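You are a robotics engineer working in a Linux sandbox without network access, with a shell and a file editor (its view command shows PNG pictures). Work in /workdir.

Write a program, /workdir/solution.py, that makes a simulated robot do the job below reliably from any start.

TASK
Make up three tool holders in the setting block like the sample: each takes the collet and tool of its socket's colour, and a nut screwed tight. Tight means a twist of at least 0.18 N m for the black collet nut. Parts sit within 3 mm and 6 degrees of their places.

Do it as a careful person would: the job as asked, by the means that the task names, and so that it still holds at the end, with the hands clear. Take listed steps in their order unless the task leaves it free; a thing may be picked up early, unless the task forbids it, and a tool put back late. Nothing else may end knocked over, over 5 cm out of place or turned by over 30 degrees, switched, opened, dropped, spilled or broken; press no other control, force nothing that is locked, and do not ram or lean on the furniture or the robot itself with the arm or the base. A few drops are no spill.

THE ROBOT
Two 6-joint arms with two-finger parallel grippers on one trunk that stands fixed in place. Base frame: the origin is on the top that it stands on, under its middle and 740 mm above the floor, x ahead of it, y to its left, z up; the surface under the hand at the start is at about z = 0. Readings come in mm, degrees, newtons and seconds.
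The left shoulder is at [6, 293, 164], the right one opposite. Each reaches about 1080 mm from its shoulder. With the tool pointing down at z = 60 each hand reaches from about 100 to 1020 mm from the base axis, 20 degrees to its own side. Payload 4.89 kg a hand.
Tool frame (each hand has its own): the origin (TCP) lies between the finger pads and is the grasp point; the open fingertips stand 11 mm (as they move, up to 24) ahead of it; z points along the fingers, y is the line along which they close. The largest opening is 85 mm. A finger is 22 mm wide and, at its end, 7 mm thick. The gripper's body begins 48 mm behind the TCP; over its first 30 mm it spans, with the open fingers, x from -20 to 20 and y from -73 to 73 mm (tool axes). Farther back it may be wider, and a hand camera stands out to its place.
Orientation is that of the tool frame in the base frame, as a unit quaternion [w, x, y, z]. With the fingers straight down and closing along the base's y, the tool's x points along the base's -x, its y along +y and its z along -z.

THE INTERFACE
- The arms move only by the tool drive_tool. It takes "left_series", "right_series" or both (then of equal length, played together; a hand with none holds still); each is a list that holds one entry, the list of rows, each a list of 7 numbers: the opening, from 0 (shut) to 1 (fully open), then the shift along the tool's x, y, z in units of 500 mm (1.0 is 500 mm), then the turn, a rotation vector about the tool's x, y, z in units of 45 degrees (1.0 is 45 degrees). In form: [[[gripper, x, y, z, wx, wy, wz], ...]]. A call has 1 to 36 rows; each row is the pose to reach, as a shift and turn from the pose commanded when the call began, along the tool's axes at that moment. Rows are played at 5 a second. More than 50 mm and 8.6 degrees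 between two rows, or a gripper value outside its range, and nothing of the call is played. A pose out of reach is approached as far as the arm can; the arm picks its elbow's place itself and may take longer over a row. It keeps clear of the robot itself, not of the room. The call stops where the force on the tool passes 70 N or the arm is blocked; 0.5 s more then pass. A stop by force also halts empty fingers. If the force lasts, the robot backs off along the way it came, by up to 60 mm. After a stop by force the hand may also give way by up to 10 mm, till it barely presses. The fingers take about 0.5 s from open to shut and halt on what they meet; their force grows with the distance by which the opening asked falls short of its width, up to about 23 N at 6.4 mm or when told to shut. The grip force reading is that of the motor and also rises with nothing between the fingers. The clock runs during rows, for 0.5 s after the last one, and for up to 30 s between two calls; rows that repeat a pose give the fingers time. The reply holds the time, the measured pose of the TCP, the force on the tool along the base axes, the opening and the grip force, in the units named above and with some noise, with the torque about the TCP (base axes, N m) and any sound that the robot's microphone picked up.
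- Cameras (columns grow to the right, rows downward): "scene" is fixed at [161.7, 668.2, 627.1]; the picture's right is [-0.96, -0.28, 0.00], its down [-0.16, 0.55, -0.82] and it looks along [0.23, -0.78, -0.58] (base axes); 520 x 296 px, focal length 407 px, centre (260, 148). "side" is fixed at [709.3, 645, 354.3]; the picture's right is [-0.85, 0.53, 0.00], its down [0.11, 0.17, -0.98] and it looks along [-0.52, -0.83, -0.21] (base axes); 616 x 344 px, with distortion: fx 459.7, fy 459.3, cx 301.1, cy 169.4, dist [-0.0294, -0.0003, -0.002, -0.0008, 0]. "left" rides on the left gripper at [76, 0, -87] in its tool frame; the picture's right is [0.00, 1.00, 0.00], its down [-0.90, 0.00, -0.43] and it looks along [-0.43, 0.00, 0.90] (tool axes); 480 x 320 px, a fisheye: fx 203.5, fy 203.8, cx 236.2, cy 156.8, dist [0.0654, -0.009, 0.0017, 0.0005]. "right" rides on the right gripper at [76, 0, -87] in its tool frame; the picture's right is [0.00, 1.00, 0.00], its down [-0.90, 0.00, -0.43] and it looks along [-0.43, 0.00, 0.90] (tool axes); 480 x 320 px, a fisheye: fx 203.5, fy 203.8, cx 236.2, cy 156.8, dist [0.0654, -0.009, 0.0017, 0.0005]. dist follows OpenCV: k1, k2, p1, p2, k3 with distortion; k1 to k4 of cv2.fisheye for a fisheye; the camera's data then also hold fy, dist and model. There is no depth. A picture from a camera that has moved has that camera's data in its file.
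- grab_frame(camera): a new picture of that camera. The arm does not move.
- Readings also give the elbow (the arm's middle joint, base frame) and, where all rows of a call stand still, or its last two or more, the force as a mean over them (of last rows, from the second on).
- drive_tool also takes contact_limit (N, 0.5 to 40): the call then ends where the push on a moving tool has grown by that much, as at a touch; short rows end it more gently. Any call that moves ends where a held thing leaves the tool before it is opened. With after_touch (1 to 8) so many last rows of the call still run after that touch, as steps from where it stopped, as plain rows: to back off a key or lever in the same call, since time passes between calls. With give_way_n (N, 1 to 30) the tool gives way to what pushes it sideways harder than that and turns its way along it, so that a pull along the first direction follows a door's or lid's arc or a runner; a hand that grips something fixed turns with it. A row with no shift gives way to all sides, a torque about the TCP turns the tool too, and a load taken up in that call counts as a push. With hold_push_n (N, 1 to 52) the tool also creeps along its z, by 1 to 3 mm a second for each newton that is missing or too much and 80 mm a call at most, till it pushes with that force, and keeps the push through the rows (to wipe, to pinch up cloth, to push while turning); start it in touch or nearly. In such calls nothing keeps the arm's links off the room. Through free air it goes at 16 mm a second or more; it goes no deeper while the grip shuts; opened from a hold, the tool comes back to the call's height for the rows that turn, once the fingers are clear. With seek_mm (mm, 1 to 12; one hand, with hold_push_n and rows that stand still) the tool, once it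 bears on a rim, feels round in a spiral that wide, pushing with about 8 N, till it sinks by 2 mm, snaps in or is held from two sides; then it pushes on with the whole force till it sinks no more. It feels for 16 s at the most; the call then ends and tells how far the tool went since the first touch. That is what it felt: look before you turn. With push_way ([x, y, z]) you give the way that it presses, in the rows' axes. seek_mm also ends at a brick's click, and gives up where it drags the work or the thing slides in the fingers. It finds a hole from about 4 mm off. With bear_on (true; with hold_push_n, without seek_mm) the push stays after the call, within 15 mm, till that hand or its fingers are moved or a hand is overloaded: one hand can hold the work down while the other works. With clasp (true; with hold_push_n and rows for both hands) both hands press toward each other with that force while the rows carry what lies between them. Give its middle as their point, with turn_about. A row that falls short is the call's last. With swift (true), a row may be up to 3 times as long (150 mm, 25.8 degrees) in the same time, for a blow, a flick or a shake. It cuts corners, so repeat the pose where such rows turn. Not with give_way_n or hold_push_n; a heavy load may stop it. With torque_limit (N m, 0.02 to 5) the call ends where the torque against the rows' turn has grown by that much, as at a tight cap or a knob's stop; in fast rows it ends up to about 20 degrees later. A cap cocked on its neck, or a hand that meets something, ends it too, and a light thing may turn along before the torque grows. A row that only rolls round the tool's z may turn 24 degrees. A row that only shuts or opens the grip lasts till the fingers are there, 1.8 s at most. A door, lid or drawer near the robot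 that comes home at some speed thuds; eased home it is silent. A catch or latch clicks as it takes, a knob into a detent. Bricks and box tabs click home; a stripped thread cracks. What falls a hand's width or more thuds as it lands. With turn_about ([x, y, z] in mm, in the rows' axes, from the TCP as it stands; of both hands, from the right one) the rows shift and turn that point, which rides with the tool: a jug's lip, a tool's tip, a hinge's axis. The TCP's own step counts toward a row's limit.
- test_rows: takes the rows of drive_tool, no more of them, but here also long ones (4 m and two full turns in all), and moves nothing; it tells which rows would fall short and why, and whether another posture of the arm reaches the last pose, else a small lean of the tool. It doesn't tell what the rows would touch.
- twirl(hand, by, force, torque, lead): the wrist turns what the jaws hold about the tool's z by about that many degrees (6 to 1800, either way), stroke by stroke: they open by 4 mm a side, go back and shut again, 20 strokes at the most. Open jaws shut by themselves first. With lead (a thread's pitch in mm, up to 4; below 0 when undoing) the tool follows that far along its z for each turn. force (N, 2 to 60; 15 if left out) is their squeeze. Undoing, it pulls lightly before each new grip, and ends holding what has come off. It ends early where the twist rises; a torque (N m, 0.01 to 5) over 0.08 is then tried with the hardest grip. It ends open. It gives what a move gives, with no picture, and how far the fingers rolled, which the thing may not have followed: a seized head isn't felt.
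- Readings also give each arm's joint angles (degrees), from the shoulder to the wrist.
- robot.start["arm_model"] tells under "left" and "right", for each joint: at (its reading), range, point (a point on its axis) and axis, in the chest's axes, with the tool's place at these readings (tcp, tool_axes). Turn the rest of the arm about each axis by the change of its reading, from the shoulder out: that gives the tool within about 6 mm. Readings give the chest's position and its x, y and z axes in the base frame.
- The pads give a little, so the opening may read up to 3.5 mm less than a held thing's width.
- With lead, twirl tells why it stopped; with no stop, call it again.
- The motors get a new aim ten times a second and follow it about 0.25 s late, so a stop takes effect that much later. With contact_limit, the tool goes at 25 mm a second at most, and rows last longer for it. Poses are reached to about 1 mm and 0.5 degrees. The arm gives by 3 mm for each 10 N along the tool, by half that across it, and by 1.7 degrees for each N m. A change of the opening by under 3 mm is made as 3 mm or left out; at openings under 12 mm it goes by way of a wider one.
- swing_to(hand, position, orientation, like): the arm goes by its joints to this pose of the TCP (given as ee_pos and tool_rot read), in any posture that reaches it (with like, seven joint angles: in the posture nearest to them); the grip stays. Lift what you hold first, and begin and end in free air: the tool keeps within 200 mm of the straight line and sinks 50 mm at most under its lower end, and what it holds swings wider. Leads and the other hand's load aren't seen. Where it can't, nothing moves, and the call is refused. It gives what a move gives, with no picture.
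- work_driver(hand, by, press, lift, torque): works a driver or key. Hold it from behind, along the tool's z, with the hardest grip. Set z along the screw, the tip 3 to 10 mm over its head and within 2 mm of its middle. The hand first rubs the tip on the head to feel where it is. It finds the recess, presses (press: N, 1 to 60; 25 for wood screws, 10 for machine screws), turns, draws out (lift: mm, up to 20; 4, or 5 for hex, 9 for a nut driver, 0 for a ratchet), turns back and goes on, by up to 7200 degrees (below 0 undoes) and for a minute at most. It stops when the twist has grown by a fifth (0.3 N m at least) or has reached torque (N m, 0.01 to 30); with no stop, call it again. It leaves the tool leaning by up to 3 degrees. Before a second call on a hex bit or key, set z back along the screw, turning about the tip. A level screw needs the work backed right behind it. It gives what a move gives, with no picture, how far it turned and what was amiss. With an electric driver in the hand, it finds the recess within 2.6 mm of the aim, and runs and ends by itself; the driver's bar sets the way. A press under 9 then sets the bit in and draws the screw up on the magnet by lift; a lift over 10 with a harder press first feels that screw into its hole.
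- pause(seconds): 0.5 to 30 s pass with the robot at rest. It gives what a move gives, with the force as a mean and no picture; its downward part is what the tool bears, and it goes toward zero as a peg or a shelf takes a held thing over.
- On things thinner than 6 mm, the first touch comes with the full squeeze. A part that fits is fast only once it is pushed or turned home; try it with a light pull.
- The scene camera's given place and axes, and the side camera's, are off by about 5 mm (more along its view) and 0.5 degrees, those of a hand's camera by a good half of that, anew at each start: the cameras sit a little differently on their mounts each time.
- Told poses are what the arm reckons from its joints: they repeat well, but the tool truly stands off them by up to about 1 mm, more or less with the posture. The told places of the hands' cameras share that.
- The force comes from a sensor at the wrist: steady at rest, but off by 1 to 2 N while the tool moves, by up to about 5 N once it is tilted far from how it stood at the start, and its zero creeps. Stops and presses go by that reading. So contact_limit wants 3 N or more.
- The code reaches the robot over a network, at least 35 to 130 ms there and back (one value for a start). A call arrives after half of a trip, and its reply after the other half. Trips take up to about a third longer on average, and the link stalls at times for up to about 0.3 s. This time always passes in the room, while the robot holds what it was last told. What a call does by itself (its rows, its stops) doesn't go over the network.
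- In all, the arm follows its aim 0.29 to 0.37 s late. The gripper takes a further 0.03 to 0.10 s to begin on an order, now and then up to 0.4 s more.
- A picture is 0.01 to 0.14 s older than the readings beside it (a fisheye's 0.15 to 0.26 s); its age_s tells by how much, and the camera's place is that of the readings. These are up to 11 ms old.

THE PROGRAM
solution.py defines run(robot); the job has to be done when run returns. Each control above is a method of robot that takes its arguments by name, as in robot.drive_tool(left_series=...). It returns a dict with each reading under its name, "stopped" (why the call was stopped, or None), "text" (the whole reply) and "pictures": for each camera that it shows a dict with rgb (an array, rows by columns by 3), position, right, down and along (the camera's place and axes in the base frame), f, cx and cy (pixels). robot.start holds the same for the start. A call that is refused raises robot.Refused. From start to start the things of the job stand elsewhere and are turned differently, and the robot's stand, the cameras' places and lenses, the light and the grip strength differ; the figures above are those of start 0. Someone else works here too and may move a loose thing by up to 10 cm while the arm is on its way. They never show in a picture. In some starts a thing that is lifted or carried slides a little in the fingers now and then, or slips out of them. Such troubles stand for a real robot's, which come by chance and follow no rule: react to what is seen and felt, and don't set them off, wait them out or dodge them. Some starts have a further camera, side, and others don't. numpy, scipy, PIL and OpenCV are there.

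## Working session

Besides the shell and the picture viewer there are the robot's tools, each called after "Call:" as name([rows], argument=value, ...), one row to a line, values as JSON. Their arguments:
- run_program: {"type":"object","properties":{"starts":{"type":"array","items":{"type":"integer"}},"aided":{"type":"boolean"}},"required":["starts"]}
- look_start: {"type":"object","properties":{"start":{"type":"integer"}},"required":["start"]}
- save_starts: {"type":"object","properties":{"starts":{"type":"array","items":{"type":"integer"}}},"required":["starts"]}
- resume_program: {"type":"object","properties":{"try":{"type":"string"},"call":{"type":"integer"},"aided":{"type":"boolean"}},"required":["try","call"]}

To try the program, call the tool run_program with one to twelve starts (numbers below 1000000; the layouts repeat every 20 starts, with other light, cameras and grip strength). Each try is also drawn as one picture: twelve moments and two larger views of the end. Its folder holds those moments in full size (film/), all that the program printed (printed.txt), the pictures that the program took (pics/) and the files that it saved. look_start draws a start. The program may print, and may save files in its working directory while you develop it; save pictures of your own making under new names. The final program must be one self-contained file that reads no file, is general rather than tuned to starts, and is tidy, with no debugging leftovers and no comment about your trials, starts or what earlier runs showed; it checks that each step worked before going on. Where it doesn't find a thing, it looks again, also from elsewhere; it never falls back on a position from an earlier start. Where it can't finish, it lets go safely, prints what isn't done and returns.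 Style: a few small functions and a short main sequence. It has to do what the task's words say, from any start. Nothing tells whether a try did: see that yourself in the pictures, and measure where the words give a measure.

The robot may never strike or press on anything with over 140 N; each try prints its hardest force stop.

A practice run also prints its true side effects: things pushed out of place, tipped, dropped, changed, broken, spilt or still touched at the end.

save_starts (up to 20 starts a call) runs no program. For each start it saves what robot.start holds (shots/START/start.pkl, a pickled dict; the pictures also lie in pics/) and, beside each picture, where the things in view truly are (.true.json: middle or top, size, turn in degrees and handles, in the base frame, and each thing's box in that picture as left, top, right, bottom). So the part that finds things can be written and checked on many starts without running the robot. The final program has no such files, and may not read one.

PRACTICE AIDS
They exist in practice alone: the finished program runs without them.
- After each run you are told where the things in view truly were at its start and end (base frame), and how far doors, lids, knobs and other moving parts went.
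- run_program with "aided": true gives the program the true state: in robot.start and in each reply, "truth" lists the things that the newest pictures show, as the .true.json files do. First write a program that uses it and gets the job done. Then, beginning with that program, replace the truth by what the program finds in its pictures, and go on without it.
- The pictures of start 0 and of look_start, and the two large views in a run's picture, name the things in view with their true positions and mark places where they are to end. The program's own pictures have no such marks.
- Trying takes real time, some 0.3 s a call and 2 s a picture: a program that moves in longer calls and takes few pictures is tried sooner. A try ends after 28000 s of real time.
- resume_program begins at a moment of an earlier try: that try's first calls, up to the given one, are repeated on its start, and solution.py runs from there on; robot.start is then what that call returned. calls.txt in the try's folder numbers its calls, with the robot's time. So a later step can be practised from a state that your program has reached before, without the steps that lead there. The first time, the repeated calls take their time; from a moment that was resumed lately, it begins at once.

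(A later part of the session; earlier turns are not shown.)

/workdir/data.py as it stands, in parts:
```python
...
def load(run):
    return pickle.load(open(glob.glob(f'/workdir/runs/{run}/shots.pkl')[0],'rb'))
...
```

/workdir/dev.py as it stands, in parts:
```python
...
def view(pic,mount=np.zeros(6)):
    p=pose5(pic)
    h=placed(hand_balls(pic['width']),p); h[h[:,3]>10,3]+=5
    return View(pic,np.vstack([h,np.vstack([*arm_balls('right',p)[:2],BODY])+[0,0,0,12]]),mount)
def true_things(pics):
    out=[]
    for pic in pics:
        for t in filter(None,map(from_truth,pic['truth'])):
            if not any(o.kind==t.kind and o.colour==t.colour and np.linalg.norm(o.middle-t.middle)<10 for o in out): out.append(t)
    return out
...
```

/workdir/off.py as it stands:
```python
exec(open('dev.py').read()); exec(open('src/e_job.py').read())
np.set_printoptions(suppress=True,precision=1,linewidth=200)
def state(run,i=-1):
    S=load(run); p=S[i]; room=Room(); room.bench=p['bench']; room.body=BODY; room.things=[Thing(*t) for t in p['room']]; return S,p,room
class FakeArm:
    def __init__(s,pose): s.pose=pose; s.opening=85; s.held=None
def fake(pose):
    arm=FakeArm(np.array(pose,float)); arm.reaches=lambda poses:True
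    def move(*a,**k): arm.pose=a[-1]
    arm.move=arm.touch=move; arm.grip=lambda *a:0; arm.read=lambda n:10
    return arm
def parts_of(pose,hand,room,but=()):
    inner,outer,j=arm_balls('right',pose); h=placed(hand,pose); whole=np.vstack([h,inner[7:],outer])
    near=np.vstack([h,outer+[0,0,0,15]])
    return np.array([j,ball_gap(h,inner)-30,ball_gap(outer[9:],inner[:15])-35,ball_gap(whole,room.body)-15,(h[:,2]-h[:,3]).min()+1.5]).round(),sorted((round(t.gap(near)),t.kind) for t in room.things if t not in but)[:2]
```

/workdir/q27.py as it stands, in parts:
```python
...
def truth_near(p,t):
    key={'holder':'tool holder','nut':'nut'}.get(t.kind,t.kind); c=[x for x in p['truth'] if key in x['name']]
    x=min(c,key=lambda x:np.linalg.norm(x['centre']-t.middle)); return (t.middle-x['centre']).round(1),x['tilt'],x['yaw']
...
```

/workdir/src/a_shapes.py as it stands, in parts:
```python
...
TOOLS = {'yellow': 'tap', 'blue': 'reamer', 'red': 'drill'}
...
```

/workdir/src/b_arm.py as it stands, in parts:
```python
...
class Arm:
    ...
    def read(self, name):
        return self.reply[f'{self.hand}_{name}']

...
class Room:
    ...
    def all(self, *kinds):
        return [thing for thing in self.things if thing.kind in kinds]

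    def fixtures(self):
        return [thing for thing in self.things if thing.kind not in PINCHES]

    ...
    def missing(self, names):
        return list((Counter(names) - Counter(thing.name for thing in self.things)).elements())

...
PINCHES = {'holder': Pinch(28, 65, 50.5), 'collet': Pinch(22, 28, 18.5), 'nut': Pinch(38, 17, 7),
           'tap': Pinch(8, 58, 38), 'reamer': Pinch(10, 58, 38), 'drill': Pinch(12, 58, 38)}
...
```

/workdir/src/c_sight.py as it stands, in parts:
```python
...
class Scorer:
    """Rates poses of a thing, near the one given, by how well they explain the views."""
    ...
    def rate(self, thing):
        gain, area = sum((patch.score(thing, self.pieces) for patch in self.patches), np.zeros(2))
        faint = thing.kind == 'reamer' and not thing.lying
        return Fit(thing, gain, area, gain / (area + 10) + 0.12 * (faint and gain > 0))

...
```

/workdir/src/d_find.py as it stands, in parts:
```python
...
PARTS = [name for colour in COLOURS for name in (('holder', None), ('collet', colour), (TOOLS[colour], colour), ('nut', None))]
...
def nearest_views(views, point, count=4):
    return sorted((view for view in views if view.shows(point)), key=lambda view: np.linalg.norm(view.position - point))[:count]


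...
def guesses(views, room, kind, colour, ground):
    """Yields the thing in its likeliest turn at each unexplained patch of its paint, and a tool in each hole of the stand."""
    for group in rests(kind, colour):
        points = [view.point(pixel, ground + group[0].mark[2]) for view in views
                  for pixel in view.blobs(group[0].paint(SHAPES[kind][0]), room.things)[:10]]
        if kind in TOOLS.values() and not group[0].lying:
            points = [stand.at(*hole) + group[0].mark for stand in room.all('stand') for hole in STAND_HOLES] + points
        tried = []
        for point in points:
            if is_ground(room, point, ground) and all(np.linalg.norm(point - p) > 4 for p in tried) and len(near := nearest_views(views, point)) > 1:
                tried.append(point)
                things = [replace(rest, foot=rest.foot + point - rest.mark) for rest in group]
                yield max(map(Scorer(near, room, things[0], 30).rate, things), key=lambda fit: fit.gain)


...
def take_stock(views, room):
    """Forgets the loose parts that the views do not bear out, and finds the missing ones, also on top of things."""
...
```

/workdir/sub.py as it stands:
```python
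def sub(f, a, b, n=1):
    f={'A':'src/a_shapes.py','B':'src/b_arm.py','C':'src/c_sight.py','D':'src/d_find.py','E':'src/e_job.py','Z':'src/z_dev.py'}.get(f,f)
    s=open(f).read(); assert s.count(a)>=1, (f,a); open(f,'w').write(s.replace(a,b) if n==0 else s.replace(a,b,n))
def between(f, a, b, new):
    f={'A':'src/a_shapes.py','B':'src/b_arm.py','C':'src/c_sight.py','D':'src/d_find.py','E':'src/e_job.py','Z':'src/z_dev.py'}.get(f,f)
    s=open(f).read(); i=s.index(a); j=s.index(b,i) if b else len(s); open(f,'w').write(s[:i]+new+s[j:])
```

View /workdir/v/a.png

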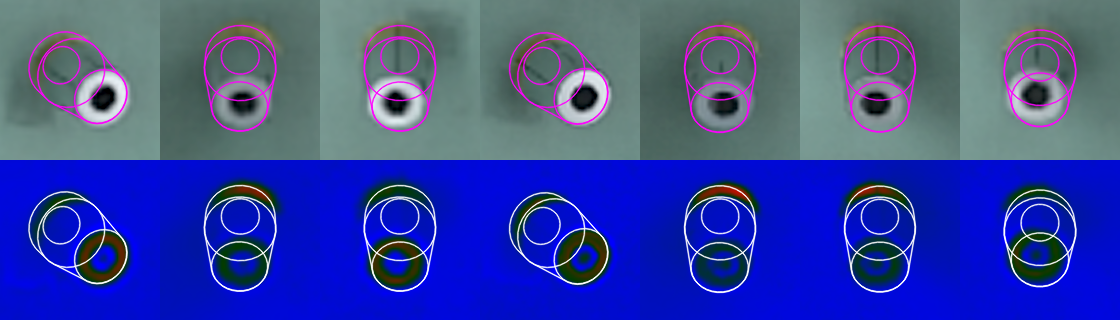

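```bash
cd /workdir; cat > /tmp/ed.py <<'E'
exec(open('sub.py').read())
sub('D', """        if kind in TOOLS.values() and not group[0].lying:
""", """        if group[0].lean > 135:
            points = [np.mean([other for other in points if np.linalg.norm(other - point) < 20], axis=0) for point in points]
        if kind in TOOLS.values() and not group[0].lying:
""")
E
python /tmp/ed.py; sed -i "s/key in x\['name'\]\]/key in x['name']] or [dict(centre=np.zeros(3),tilt=0,yaw=0)]/" q27.py; python q27.py | grep -A1 "262 27\|267 27\|278 27\|271 19"; cat > q29.py <<'E'
# startup survey on stored runs: every part and fixture against the truth
exec(open('off.py').read())
runs=sorted(glob.glob('runs/019_*')+glob.glob('runs/020_*')+glob.glob('runs/022_*'))[int(sys.argv[1])::2]
for run in runs:
    run=run[5:]; S=load(run); n=[i for i,p in enumerate(S) if p['room'] and any(t[0] in PINCHES for t in p['room'])][0]
    _,p,room=state(run,n); mount=p['mount']; room.things=room.fixtures(); V=[view(q,mount) for q in S[:n]]; t0=time.time()
    take_stock(V,room); T=true_things(S[:n]); out=[]
    for t in room.all(*PINCHES):
        c=[x for x in T if x.kind==t.kind and (x.colour==t.colour or not t.colour)]
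        e=min([np.linalg.norm(x.middle-t.middle) for x in c] or [-1]); m=Scorer(nearest_views(V,t.mark),room,t).rate(t).match
        if e>4 or e<0 or t.lean>8 or m<0.33: out.append('%s lean %.0f err %.0f m %.2f'%(t.kind,t.lean,e,m))
    print(run,n,'%.0f s'%(time.time()-t0),room.missing(PARTS),out,flush=True)
E
(python q29.py 0 > /tmp/a0 & python q29.py 1 > /tmp/a1; wait); sort /tmp/a0 /tmp/a1
```

```text
022_start271 19 was  ] lean 180 hd 0 | found nut [ 494.5 -338.3   21.8] lean 180 hd 0 0.56 | nut [ 494.6 -337.9   23. ] lean 180 hd 0 (array([ 0.6,  1.1, -0.5]), 180, 45.0) 1 1 s
         [(180, 0, 2170), (0, 0, 1216), (90, 44, 1478), (90, -137, 1536), (180, 0, 2170)]
--
022_start262 27 was  ] lean 180 hd 0 | found collet [ 508.3 -484.3   32.2] lean 180 hd 0 0.45 | collet [ 508.4 -484.5   33. ] lean 180 hd 0 (array([-0.6,  0.5, -0.5]), 180, 129.0) 0 1 s
         [(180, 0, 377), (0, 0, -678), (83, 167, -812), (83, 15, -796), (180, 0, 377)]
--
022_start267 27 was 5] lean 180 hd 0 | found holder [543.9 110.9  73.5] lean 180 hd 0 0.64 | holder [544.  111.   73.5] lean 180 hd 0 (array([544. , 111. ,  36.8]), 0, 0) 1 1 s
         [(180, 0, 1692), (0, 0, -66), (66, 49, -1002), (67, -147, -749), (90, 26, -1121), (90, -151, -1067), (180, 0, 1694)]
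022_start278 27 was .3] lean 90 hd 0 | found holder [ 114.9 -337.4    5.9] lean 67 hd -8 0.41 | holder [ 114.9 -337.8    6.6] lean 67 hd -9 (array([-0.8, -1.8,  0.1]), 67, 99.0) 2 2 s
         [(67, -9, 1797), (0, 0, 172), (68, -9, 1777), (69, 164, 927), (111, 179, 1534), (69, -4, 1658), (180, 0, 589)]
Still running in the background as job /tmp/bash_jobs.1000/864055934c8b (pid 5999).
```

```bash
cd /workdir; ls; cat /tmp/bash_jobs.1000/864055934c8b/rc; cat /tmp/a0 /tmp/a1 | head -100; cat q29.py
```

```text
__pycache__
arm0.py
build.sh
cam0.py
data.py
dev.py
e1.py
e2.py
e3.py
e4.py
e5.py
e6.py
e7.py
fit0.py
lib0.py
lint.py
m5.npy
mc.py
mock.py
mounts.npy
off.py
old
pics
q1.py
q10.py
q11.py
q12.py
q13.py
q14.py
q15.py
q16.py
q17.py
q18.py
q19.py
q2.py
q20.py
q21.py
q22.py
q23.py
q24.py
q25.py
q26.py
q27.py
q28.py
q29.py
q3.py
q4.py
q5.py
q6.py
q7.py
q8.py
q9.py
res.py
runs
sheet.py
shots
show.py
solution.py
src
start0
sub.py
t1.py
t2.py
t3.py
t4.py
t_arm.py
t_plan.py
truth.py
v
x1.py
x2.py
x3.py
x4.py
019_start220 9 40 s [] ['holder lean 58 err 3 m 0.36']
019_start223 10 45 s [] []
019_start225 11 52 s [] ['collet lean 0 err 1 m 0.33']
019_start229 11 54 s [] ['reamer lean 0 err 5 m 0.51']
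019_start233 11 50 s [] []
019_start236 10 44 s [] ['collet lean 83 err 2 m 0.38']
020_start240 9 33 s [] ['holder lean 0 err 18 m 0.20']
020_start246 11 53 s [] []
020_start249 11 53 s [] []
020_start252 9 44 s [] []
020_start255 10 53 s [('reamer', 'blue')] []
020_start258 11 46 s [] ['collet lean 0 err 1 m 0.33']
019_start221 11 45 s [] []
019_start224 10 44 s [] []
019_start228 11 52 s [] ['holder lean 67 err 1 m 0.44']
019_start230 10 43 s [] []
019_start234 11 58 s [] []
019_start237 11 50 s [] []
020_start242 11 48 s [] []
020_start247 11 55 s [] ['nut lean 90 err 4 m 0.62']
020_start251 11 53 s [] []
020_start253 11 50 s [] ['collet lean 0 err 8 m 0.47']
020_start256 10 43 s [] ['collet lean 83 err 2 m 0.35', 'reamer lean 0 err 6 m 0.48']
# startup survey on stored runs: every part and fixture against the truth
exec(open('off.py').read())
runs=sorted(glob.glob('runs/019_*')+glob.glob('runs/020_*')+glob.glob('runs/022_*'))[int(sys.argv[1])::2]
for run in runs:
    run=run[5:]; S=load(run); n=[i for i,p in enumerate(S) if p['room'] and any(t[0] in PINCHES for t in p['room'])][0]
    _,p,room=state(run,n); mount=p['mount']; room.things=room.fixtures(); V=[view(q,mount) for q in S[:n]]; t0=time.time()
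    take_stock(V,room); T=true_things(S[:n]); out=[]
    for t in room.all(*PINCHES):
        c=[x for x in T if x.kind==t.kind and (x.colour==t.colour or not t.colour)]
        e=min([np.linalg.norm(x.middle-t.middle) for x in c] or [-1]); m=Scorer(nearest_views(V,t.mark),room,t).rate(t).match
        if e>4 or e<0 or t.lean>8 or m<0.33: out.append('%s lean %.0f err %.0f m %.2f'%(t.kind,t.lean,e,m))
    print(run,n,'%.0f s'%(time.time()-t0),room.missing(PARTS),out,flush=True)cat: /tmp/bash_jobs.1000/864055934c8b/rc: No such file or directory
```

```bash
cd /workdir; cat src/a_shapes.py src/b_arm.py
```

```text
"""Makes up three tool holders in the setting block: holder, collet, tool, nut, tightened.

The right arm does the work and sees through its hand camera; the left arm is parked.
Lengths are in mm, angles in degrees. A hand pose is (x, y, z, yaw, tilt), where the
tilt is about the line along which the fingers close.
"""
import heapq
import itertools
from collections import Counter, namedtuple
from dataclasses import dataclass, field, replace

import cv2
import numpy as np
from scipy.optimize import least_squares, minimize
from scipy.spatial.transform import Rotation

UP = np.array([0.0, 0.0, 1.0])
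COLOURS = ('yellow', 'blue', 'red')


class Trouble(Exception):
    """A step did not go as planned."""


# ---------------------------------------------------------------- shapes

Piece = namedtuple('Piece', 'paint centre half radius corners')


def rod(paint, z0, z1, r0, r1=None, limits=(np.inf, np.inf), at=(0, 0)):
    """A cylinder or cone along z, cut off flat at the limits in x and y."""
    ring = np.c_[np.cos(np.arange(32) * np.pi / 16), np.sin(np.arange(32) * np.pi / 16)]
    corners = np.vstack([np.c_[np.clip(r * ring, np.negative(limits), limits) + at, np.full(32, z)]
                         for z, r in ((z0, r0), (z1, r1 or r0))])
    return Piece(paint, np.array([*at, (z0 + z1) / 2]), np.ptp(corners, axis=0) / 2, max(r0, r1 or r0), corners)


def box(paint, z0, z1, half_x, half_y, at=(0, 0)):
    return rod(paint, z0, z1, 1.15 * np.hypot(half_x, half_y), limits=(half_x, half_y), at=at)


def tool_shape(paint, tip, radius, length):
    return [rod('own', 39.5, 48, radius), rod(paint, 0, 17, radius), rod(paint, 17, 39.5, radius),
            rod(paint, 48, length - 5, radius, 0.8 * radius), rod(tip, length - 5, length - 1, 0.8 * radius, 0.6 * radius)]


# The first piece of each shape is the one by which it is spotted.
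SOCKET_PITCH = 72
SHAPES = {
    'holder': [rod('dark', 34, 49, 21.3, limits=(22, 17.3)), rod('chrome', 0, 34, 7.5, 12.7), rod('dark', 49, 59.5, 14),
               rod('steel', 59.5, 73.5, 13.8)],
    'collet': [rod('own', 23.5, 32, 11), rod('chrome', 0, 23.5, 8, 11), rod(None, 32, 33, 6), rod('steel', 0, 0.1, 8)],
    'nut': [rod('dark', 1, 18, 18.2), rod('dark', 18, 22.8, 18.2, 13.5), rod('glossy', 22.8, 22.9, 13.5),
            rod('dark', 22.9, 23, 7), rod('hollow', 0.9, 1, 14)],
    'tap': tool_shape('dark', 'dark', 4, 76),
    'reamer': tool_shape('chrome', 'steel', 5, 82),
    'drill': tool_shape('yellow', 'yellow', 6, 88),
    'socket': [box('own', 41, 47, 13, 6, at=(0, 24.75)), box('own', 41, 47, 13, 6, at=(0, -24.75)),
               box('grey', 0, 41, 36, 32), rod('dark', 41, 41.1, 13.5)],
    'tab': [box('grey', 0, 8, 9, 20), rod('dark', 8, 12, 6)],
    'rack': [box('white', 39, 40, 100, 32), box('grey', 0, 39, 100, 32)],
    'stand': [box('white', 21, 22, 75, 48), box('grey', 0, 21, 75, 48)],
    'sample': [box('grey', 0, 8, 45, 56, at=(-9, 0)), box('grey', 8, 46, 31, 32), rod('dark', 46, 102, 20), rod('yellow', 102, 150, 5)],
    'can': [rod('red', 132, 178, 31), rod('white', 25, 132, 33), rod('red', 0, 25, 33)],
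}
TOOLS = {'yellow': 'tap', 'blue': 'reamer', 'red': 'drill'}
LYING = {'holder': (68, 90), 'collet': (83,), 'nut': (90,), 'tap': (90,), 'reamer': (90,), 'drill': (90,)}
ROUND = ('collet', 'nut', 'can', *TOOLS.values())


def turn(axis, degrees):
    c, s = np.cos(np.radians(degrees)), np.sin(np.radians(degrees))
    return np.array({'y': [[c, 0, s], [0, 1, 0], [-s, 0, c]], 'z': [[c, -s, 0], [s, c, 0], [0, 0, 1]]}[axis])


def heading(vector):
    return np.degrees(np.arctan2(vector[1], vector[0]))


def wrapped(degrees, period=360):
    return (degrees + period / 2) % period - period / 2


@dataclass(eq=False)
class Thing:
    """A rigid thing: the middle of its lower face, and its axes as columns."""
    kind: str
    foot: np.ndarray
    axes: np.ndarray = field(default_factory=lambda: np.eye(3))
    colour: str = None

    def paint(self, piece):
        """Shiny faces are bright where they mirror the ceiling; upright chrome mirrors what lies round it, and has no paint."""
        chrome, glossy = ('steel', 'dark') if self.lying else (None, 'steel')
        return {'own': self.colour, 'chrome': chrome, 'glossy': glossy}.get(piece.paint, piece.paint)

    def at(self, *local):
        return self.foot + self.axes @ local

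    def carried(self, origin, axes):
        return replace(self, foot=origin + axes @ self.foot, axes=axes @ self.axes)

    def seen_from(self, origin, axes):
        return replace(self, foot=axes.T @ (self.foot - origin), axes=axes.T @ self.axes)

    def resting_at(self, height):
        return replace(self, foot=self.foot + (height - self.bottom) * UP)

    def shifted(self, by):
        """Shifted by the first three numbers and turned about its middle by the last three."""
        turned = cv2.Rodrigues(np.radians(by[3:]))[0]
        return replace(self, foot=self.middle + by[:3] + turned @ (self.foot - self.middle), axes=turned @ self.axes)

    @property
    def name(self):
        return self.kind, self.colour

    @property
    def radius(self):
        return max(np.linalg.norm(p.corners - [0, 0, self.length / 2], axis=1).max() for p in SHAPES[self.kind])

    @property
    def length(self):
        return max(p.centre[2] + p.half[2] for p in SHAPES[self.kind])

    @property
    def middle(self):
        return self.at(0, 0, self.length / 2)

    @property
    def lean(self):
        return np.degrees(np.arccos(np.clip(self.axes[2, 2], -1, 1)))

    @property
    def bearing(self):
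        return heading(self.axes[:, 2]) if 8 < self.lean < 172 else 0

    @property
    def lying(self):
        return abs(self.axes[2, 2]) < 0.9

    @property
    def bottom(self):
        return self.foot[2] + min(0, *((piece.corners @ self.axes[2]).min() for piece in SHAPES[self.kind]))

    @property
    def mark(self):
        return self.at(*SHAPES[self.kind][0].centre)

    def balls(self):
        return np.array([(*self.at(0, 0, p.centre[2] + t * p.half[2]), min(p.half[:2]))
                         for p in SHAPES[self.kind] for t in (-0.6, 0, 0.6)])

    def surface(self):
        rings = [piece.corners[:32] * (1 - t) + piece.corners[32:] * t for piece in SHAPES[self.kind] for t in np.linspace(0, 1, 7)]
        return self.foot + np.vstack(rings) @ self.axes.T

    def hides(self, piece, point, eye):
        """Whether the piece may stand between the point and the eye."""
        point, eye = (np.array([point, eye]) - self.foot) @ self.axes - piece.centre
        nearest = np.clip(point, -piece.half, piece.half)
        return (nearest - point) @ (eye - nearest) > 0

    def gap(self, balls):
        local = (balls[:, :3] - self.foot) @ self.axes
        gaps = []
        for piece in SHAPES[self.kind]:
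            d = np.abs(local - piece.centre)
            out = np.maximum(d - piece.half, 0)
            across = np.maximum(np.hypot(out[:, 0], out[:, 1]), np.hypot(d[:, 0], d[:, 1]) - piece.radius)
            gaps.append((np.hypot(across, out[:, 2]) - balls[:, 3]).min())
        return min(gaps)


# ---------------------------------------------------------------- the robot's body

SHOULDERS = {'right': np.array([60.0, -420, 164]), 'left': np.array([60.0, 420, 164])}
UPPER_ARM, FOREARM, WRIST_OFFSET, HAND_LENGTH = 425, 392, 134, 242


def chain(a, b, radius, count):
    t = np.arange(count)[:, None] / (count - 1)
    return np.append(a, radius) * (1 - t) + np.append(b, radius) * t


MAST = np.vstack([chain((0, 0, 0), (0, 0, 30), 55, 2), chain((-85, 0, 100), (65, 0, 100), 30, 5),
                  chain((10, 0, 110), (-230, 0, 900), 32, 20)])


def frame(pose):
    return np.array(pose[:3], float), turn('z', pose[3]) @ np.diag([-1.0, 1, -1]) @ turn('y', pose[4])


def backed(pose, distance):
    origin, axes = frame(pose)
    return np.r_[origin - distance * axes[:, 2], pose[3:]]


def raised(pose, height):
    return pose + np.array([0, 0, height, 0, 0])


def fingertip(width):
    return 24.5 - 13.5 * (width / 85) ** 2.6


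def hand_balls(width):
    """Balls that fill the hand, in the tool frame."""
    tip, balls = fingertip(width), []
    for side in (-1, 1):
        y = side * (width / 2 + 4)
        balls += [chain((x, y, tip - 3.5), (x, y, tip - 36), 4.2, 6) for x in (-7.5, 0, 7.5)]
        balls += [chain((0, y + side * 2, tip - 22), (0, y + side * 5, tip - 36), 6, 2)]
        balls += [chain((x, y + side * 7, tip - 48), (x, side * (46 + 0.18 * width), -66), 12, 4) for x in (-8, 8)]
    return np.vstack(balls + [chain((0, -45, -70), (0, 45, -70), 22, 5), chain((0, 0, -105), (0, 0, -225), 41, 5),
                              [(76, 0, -90, 22), (50, 0, -112, 12), (-45, 0, -100, 24)]])


def placed(balls, pose):
    origin, axes = frame(pose)
    return np.c_[origin + balls[:, :3] @ axes.T, balls[:, 3]]


def wrist_polar(hand, pose):
    """Radius and bearing of the wrist about the arm's base, and the bearing of the arm's plane."""
    offset = backed(pose, HAND_LENGTH)[:3] - SHOULDERS[hand]
    radius, side = np.hypot(*offset[:2]), 1 if hand == 'right' else -1
    return radius, heading(offset), heading(offset) - side * np.degrees(np.arcsin(min(1, WRIST_OFFSET / radius)))


def arm_balls(hand, pose):
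    """Balls that fill the arm's inner and outer links, and how far the joints are from their ends."""
    radius, _, plane = wrist_polar(hand, pose)
    shoulder, wrist, side = SHOULDERS[hand], backed(pose, HAND_LENGTH)[:3], 1 if hand == 'right' else -1
    out, inward = (turn('z', plane) * [1, side, 1]).T[:2]
    link = np.cross(frame(pose)[1][:, 2], inward) * side
    link /= np.linalg.norm(link)
    end = wrist - 100 * link - 127 * inward
    ahead, above = (end - shoulder) @ out, (end - shoulder)[2]
    span = np.hypot(ahead, above)
    rise = np.arctan2(above, ahead) + np.arccos(min(1, (UPPER_ARM ** 2 + span ** 2 - FOREARM ** 2) / (2 * UPPER_ARM * span)))
    elbow = shoulder + UPPER_ARM * (np.cos(rise) * out + np.sin(rise) * UP)
    inner = [chain(shoulder - 160 * UP, shoulder + 20 * UP, 70, 4), chain(shoulder + 60 * inward, shoulder + 150 * inward, 62, 3),
             chain(shoulder + 138 * inward, elbow + 138 * inward, 50, 8), chain(elbow + 30 * inward, elbow + 150 * inward, 58, 3)]
    outer = [chain(elbow + 7 * inward, end, 40, 9), chain(end - 15 * inward, end + 120 * inward, 42, 4),
             chain(wrist - 110 * link, wrist, 42, 4)]
    return np.vstack(inner), np.vstack(outer), min(radius - 200, span - 170, 795 - span, 160 - abs(wrapped(pose[3] - plane)))


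def ball_gap(a, b):
    return (np.linalg.norm(a[:, None, :3] - b[:, :3], axis=2) - a[:, None, 3] - b[:, 3]).min()


def sweep(hand, start, goal, bulge=0):
    """Poses from start to goal round the arm's base, so that the wrist never winds past its stop."""
    def polar(pose):
        radius, bearing, plane = wrist_polar(hand, pose)
        return np.array([radius, bearing, pose[2], plane - bearing + wrapped(pose[3] - plane), pose[4]])

    poses = []
    for t in np.linspace(0, 1, 12):
        radius, bearing, z, yaw, tilt = polar(start) * (1 - t) + polar(goal) * t
        wrist = SHOULDERS[hand] + (radius + bulge * np.sin(np.pi * t)) * turn('z', bearing)[:, 0]
        x, y = backed(np.r_[wrist, bearing + yaw, tilt], -HAND_LENGTH)[:2]
        poses.append(np.array([x, y, z, bearing + yaw, tilt]))
    return poses


def spaced(poses, step):
    """The way through the poses, in even steps of at most this length and 8 degrees."""
    way = np.array(poses)
    way[:, 3] = np.unwrap(way[:, 3], period=360)
    legs = np.diff(way, axis=0)
    steps = np.maximum(np.linalg.norm(legs[:, :3], axis=1) / step, np.hypot(legs[:, 3], legs[:, 4]) / 8)
    marks = np.r_[0, np.cumsum(steps + 1e-6)]
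    stops = np.linspace(0, marks[-1], int(np.ceil(marks[-1])) + 1)[1:]
    return list(np.array([np.interp(stops, marks, column) for column in way.T]).T)


# ---------------------------------------------------------------- driving an arm

class Arm:
    def __init__(self, robot, hand):
        self.robot, self.hand, self.reply = robot, hand, robot.start
        self.opening, self.held = 85, None
        self.aim = self.measured()

    def read(self, name):
        return self.reply[f'{self.hand}_{name}']

    def measured(self):
        return np.array(self.read('ee_pos'), float), Rotation.from_quat(np.roll(self.read('tool_rot'), -1)).as_matrix()

    @property
    def pose(self):
        origin, axes = self.aim
        return np.r_[origin, heading(axes[:, 1]) - 90, np.degrees(np.arctan2(axes[2, 0], -axes[2, 2]))]

    def series(self, poses):
        origin, axes = self.aim
        rows = [[self.opening / 85, *(axes.T @ (p - origin) / 500), *Rotation.from_matrix(axes.T @ r).as_rotvec(degrees=True) / 45]
                for p, r in map(frame, poses)]
        return {f'{self.hand}_series': [np.array(rows).tolist()]}

    def reaches(self, poses):
        return 'fall short' not in self.robot.test_rows(**self.series(poses))['text']

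    def lag(self):
        return np.linalg.norm(self.measured()[0] - self.aim[0])

    def drive(self, poses, **options):
        """Plays the poses as rows; says whether they all ran."""
        self.reply = self.robot.drive_tool(**self.series(poses), **options)
        self.aim = frame(poses[-1])
        if not self.reply['stopped'] and self.lag() > 4:
            self.reply = self.robot.pause(seconds=1)
        arrived = not self.reply['stopped'] and self.lag() < 8
        if self.reply['stopped'] or (self.lag() > 4 and np.linalg.norm(self.read('wrist_force')) < 8):
            self.aim = self.measured()
        return arrived

    def rest(self):
        """Lets the hand come to rest in free air, and goes on from where it then is."""
        self.reply = self.robot.pause(seconds=0.5)
        self.aim = self.measured()

    def follow(self, poses, step=45, rest=0, **options):
        way = spaced([self.pose, *poses], step) + [poses[-1]] * rest
        return all(self.drive(way[i:i + 22], **options) for i in range(0, len(way), 22))

    def move(self, *poses, **options):
        if not self.follow(poses, **options):
            raise Trouble((self.reply['stopped'] or 'the arm fell short').split('): ')[-1].split(';')[0])

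    def settle(self, pose):
        """Moves to the pose, and takes out what the joints fall short by."""
        self.move(pose, rest=2)
        miss = pose[:2] - self.measured()[0][:2]
        if np.hypot(*miss) > 0.35:
            self.move(pose + np.r_[0.7 * miss, 0, 0, 0], rest=2)

    def touch(self, pose, step=3):
        """Moves to the pose or until it meets something; says whether it got there."""
        return self.follow([pose], step=step, contact_limit=5)

    def seek(self):
        """Presses down and feels round for a hole."""
        self.drive([self.pose] * 3, hold_push_n=8, seek_mm=5, push_way=(-self.aim[1][2]).tolist())
        self.aim = self.measured()

    def twirl(self, by, **options):
        """Turns what lies between the fingers; gives by how many degrees."""
        self.reply = self.robot.twirl(hand=self.hand, by=by, **options)
        self.aim = self.measured()
        return np.copysign(self.reply['fingers rolled'], by)

    def check_hold(self):
        if self.read('grip_width') < PINCHES[self.held.kind].width - 3:
            raise Trouble(f'the {self.held.kind} has slipped out')

    def grip(self, opening):
        self.opening = opening
        self.drive([self.pose] * 2)
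        return self.read('grip_width')


# ---------------------------------------------------------------- finding a clear way

HUB = np.array([400.0, -150, 300, 0, 0])


@dataclass
class Room:
    """What stands in the way of the right arm: things, the walls round the bench, and the robot itself."""
    things: list = field(default_factory=list)
    fitted: list = field(default_factory=list)
    bench: np.ndarray = field(default_factory=lambda: np.array([[-np.inf] * 2, [np.inf] * 2]))
    body: np.ndarray = field(default_factory=MAST.copy)

    def all(self, *kinds):
        return [thing for thing in self.things if thing.kind in kinds]

    def fixtures(self):
        return [thing for thing in self.things if thing.kind not in PINCHES]

    def loose(self):
        return [part for part in self.all(*PINCHES) if part not in self.fitted]

    def missing(self, names):
        return list((Counter(names) - Counter(thing.name for thing in self.things)).elements())

    def on_bench(self, points, margin=0):
        return np.all((self.bench[0] + margin < points[..., :2]) & (points[..., :2] < self.bench[1] - margin), axis=-1)

    def clearance(self, pose, hand, but=()):
        """The least room to spare at this pose; the hand is given as balls in the tool frame."""
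        inner, outer, joints = arm_balls('right', pose)
        hand = placed(hand, pose)
        whole = np.vstack([hand, inner[7:], outer])
        walls = min((whole[:, 1] - whole[:, 3]).min() - self.bench[0, 1], self.bench[1, 0] - (whole[:, 0] + whole[:, 3]).max())
        far = min(joints, walls - 20, ball_gap(hand, inner) - 30, ball_gap(outer[9:], inner[:15]) - 35, ball_gap(whole, self.body) - 15)
        if far < 0:
            return far
        near = np.vstack([hand, outer + [0, 0, 0, 15]])
        return min([far + 15, (hand[:, 2] - hand[:, 3]).min() + 1.5] + [thing.gap(near) for thing in self.things if thing not in but])

    def direct_ways(self, start, goal, hand):
        """Yields clear ways, shortest first, each as three legs: up, across and down."""
        first, last = self.clearance(start, hand), self.clearance(goal, hand)
        lifts = (0, 25, 55, 100, 160)
        for up, down, bulge in sorted(itertools.product(lifts, lifts, (0, 70, -90, 150)), key=lambda detour: np.abs(detour).sum()):
            across = sweep('right', raised(start, up), raised(goal, down), bulge)
            poses = spaced([start, *across, goal], 20)
            if all(self.clearance(poses[i], hand) > min(14, first + 4 * i - 1, last + 4 * (len(poses) - 1 - i) - 1)
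                   for i in sorted(range(len(poses)), key=lambda i: i % 5)):
                yield [across[:1]] * (up > 0) + [across] + [[goal]] * (down > 0)

    def ways(self, start, goal, hand):
        yield from self.direct_ways(start, goal, hand)
        for there, on in zip(self.direct_ways(start, HUB, hand), self.direct_ways(HUB, goal, hand)):
            yield there + on


def hand_with(opening, held):
    """Balls that fill the hand and the held part, which may have slid down in the fingers."""
    if not held:
        return hand_balls(opening)
    return np.vstack([hand_balls(opening), held.balls(), chain(held.foot, held.at(0, 0, -15), 5, 3)])


def best_first(options, clearance, ample=8):
    """Yields the clear ones of the (cost, option) pairs, cheapest first; room short of ample adds to the cost."""
    queue = [(cost, i, False, option) for i, (cost, option) in enumerate(options)]
    heapq.heapify(queue)
    while queue:
        cost, i, checked, option = heapq.heappop(queue)
        if checked:
            yield option
        elif (spare := clearance(option)) > 0:
            heapq.heappush(queue, (cost + max(0, ample - spare), i, True, option))


def travel(arm, room, goal, *onward):
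    """Takes the hand to the goal if it can get there and on through the further poses; says whether it did."""
    for legs in itertools.islice(room.ways(arm.pose, goal, hand_with(arm.opening, arm.held)), 2):
        if arm.reaches([*itertools.chain(*legs), *onward]):
            for leg in legs:
                arm.move(*leg)
            return True
    return False


def travel_to_any(arm, room, options):
    for poses in itertools.islice(options, 12):
        if travel(arm, room, *poses):
            return poses
    raise Trouble('there is no clear way')


# ---------------------------------------------------------------- grasps

# Where a part is held for fitting: its width there, the height on it, and how low on it a finger may reach.
Pinch = namedtuple('Pinch', 'width height lowest')
PINCHES = {'holder': Pinch(28, 65, 50.5), 'collet': Pinch(22, 28, 18.5), 'nut': Pinch(38, 17, 7),
           'tap': Pinch(8, 58, 38), 'reamer': Pinch(10, 58, 38), 'drill': Pinch(12, 58, 38)}
Grasp = namedtuple('Grasp', 'height depth spin tilt shift fits')
MOST_TILT = 56


def grasp_pose(part, grasp):
    """The hand's pose, with the fingertips past the part's axis but off the ground; and the width between the pads."""
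    yaw = part.bearing + grasp.spin
    axes = frame([0, 0, 0, yaw, grasp.tilt])[1]
    tips = part.at(0, 0, grasp.height) + axes @ [grasp.shift, 0, grasp.depth]
    tips[2] = max(tips[2], max(0, part.bottom) + 1 + 11 * abs(axes[2, 0]))
    x, y, z = ((part.surface() - tips) @ axes).T
    y = np.append(y[(abs(x) < 11) & (z < 0)], 0)
    return np.r_[tips + axes @ [0, (y.min() + y.max()) / 2, -fingertip(np.ptp(y))], yaw, grasp.tilt], np.ptp(y)


def fitting_grasps(part):
    """Yields the grasps in which a part can go into its place, each with a cost; the camera must see a tool from its side."""
    width, height, lowest = PINCHES[part.kind]
    if part.lean <= 8:
        turns = [(spin, tilt, tilt, abs(tilt)) for spin in range(0, 360, 15) for tilt in range(-45, 1 if part.kind in TOOLS.values() else 46, 15)]
    else:
        slants = [(min(45, part.lean) + more, abs(more)) for more in (0, -7, 7, -15)]
        turns = [(90 - 90 * side, side * (part.lean - slant), slant, cost) for side in (1, -1) for slant, cost in slants]
    for (spin, tilt, slant, cost), shift in itertools.product(turns, (0, -5, 5)):
        depth = (height - lowest - 11 * abs(np.sin(np.radians(slant)))) / np.cos(np.radians(slant))
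        grasp = Grasp(height, np.clip(depth, 3.5, 20), spin, tilt, shift, True)
        if abs(tilt) < 62 and abs(grasp_pose(part, grasp)[1] - width) < 3:
            yield 0.1 * cost + 0.4 * abs(shift), grasp


def moving_grasps(part):
    """Yields grasps that only serve to move or turn a fallen part, across it, from end to end or askew, each with a cost."""
    middle = part.length / 2
    holds = [(middle, depth, spin, 0) for depth in (7, 20) for spin in range(0, 360, 15)]
    holds += [(height, 5, spin, 0) for height in np.linspace(6, part.length - 6, 4) for spin in (0, 180)]
    holds += [(middle, 20, spin, shift) for spin in (90, 270) for shift in (-6, 6)]
    for (height, depth, spin, shift), tilt in itertools.product(holds * bool(part.lean > 8), range(-60, 61, 15)):
        _, closing, along = part.axes[:, 2] @ frame([0, 0, 0, part.bearing + spin, tilt])[1]
        cost = 6 * along + 10 * abs(closing) * (spin % 90 > 0) + 0.2 * abs(closing) * (20 - depth)
        yield cost + 0.1 * abs(height - middle) + (tilt / 45) ** 4 + 0.4 * abs(shift), Grasp(height, depth, spin, tilt, shift, False)


def resting_tilt(held):
    """The hand's tilt that brings the held part nearest to a way in which it can rest: upright if it can be."""
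    def cost(tilt):
        pose = [0, 0, 0, 0, tilt]
        part, fingers = held.carried(*frame(pose)), placed(hand_balls(30), pose)
        leans = LYING[part.kind] if part.kind in TOOLS.values() else (0, LYING[part.kind][0], 180)
        return (min(abs(part.lean - lean) + 0.05 * lean for lean in leans) + 0.02 * abs(tilt)
                + 2 * max(0, part.bottom - (fingers[:, 2] - fingers[:, 3]).min()))

    return min(range(-MOST_TILT, MOST_TILT + 1), key=cost)


def upright_tilt(held):
    return np.degrees(np.arctan2(held.axes[0, 2], -held.axes[2, 2]))


def put_pose(held, target, yaw):
    """The hand's pose, at this yaw, that stands the held part upright on the target."""
    turns = np.array([0, 0, 0, yaw, upright_tilt(held)])
    return np.r_[target.foot - frame(turns)[1] @ held.foot, turns[3:]]


def put_yaws(held, target):
    """Yaws for putting the part down, each with a cost; a holder's flats should face the socket's keys."""
    if held.kind != 'holder':
        return [(yaw, 0) for yaw in range(0, 360, 15)]
    upright = frame(put_pose(held, target, 0))[1] @ held.axes
    fitting = heading(target.axes[:, 0]) - heading(upright[:, 0])
    return [(fitting + spin, 30 * (spin % 180 > 0)) for spin in range(0, 360, 20)]
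```

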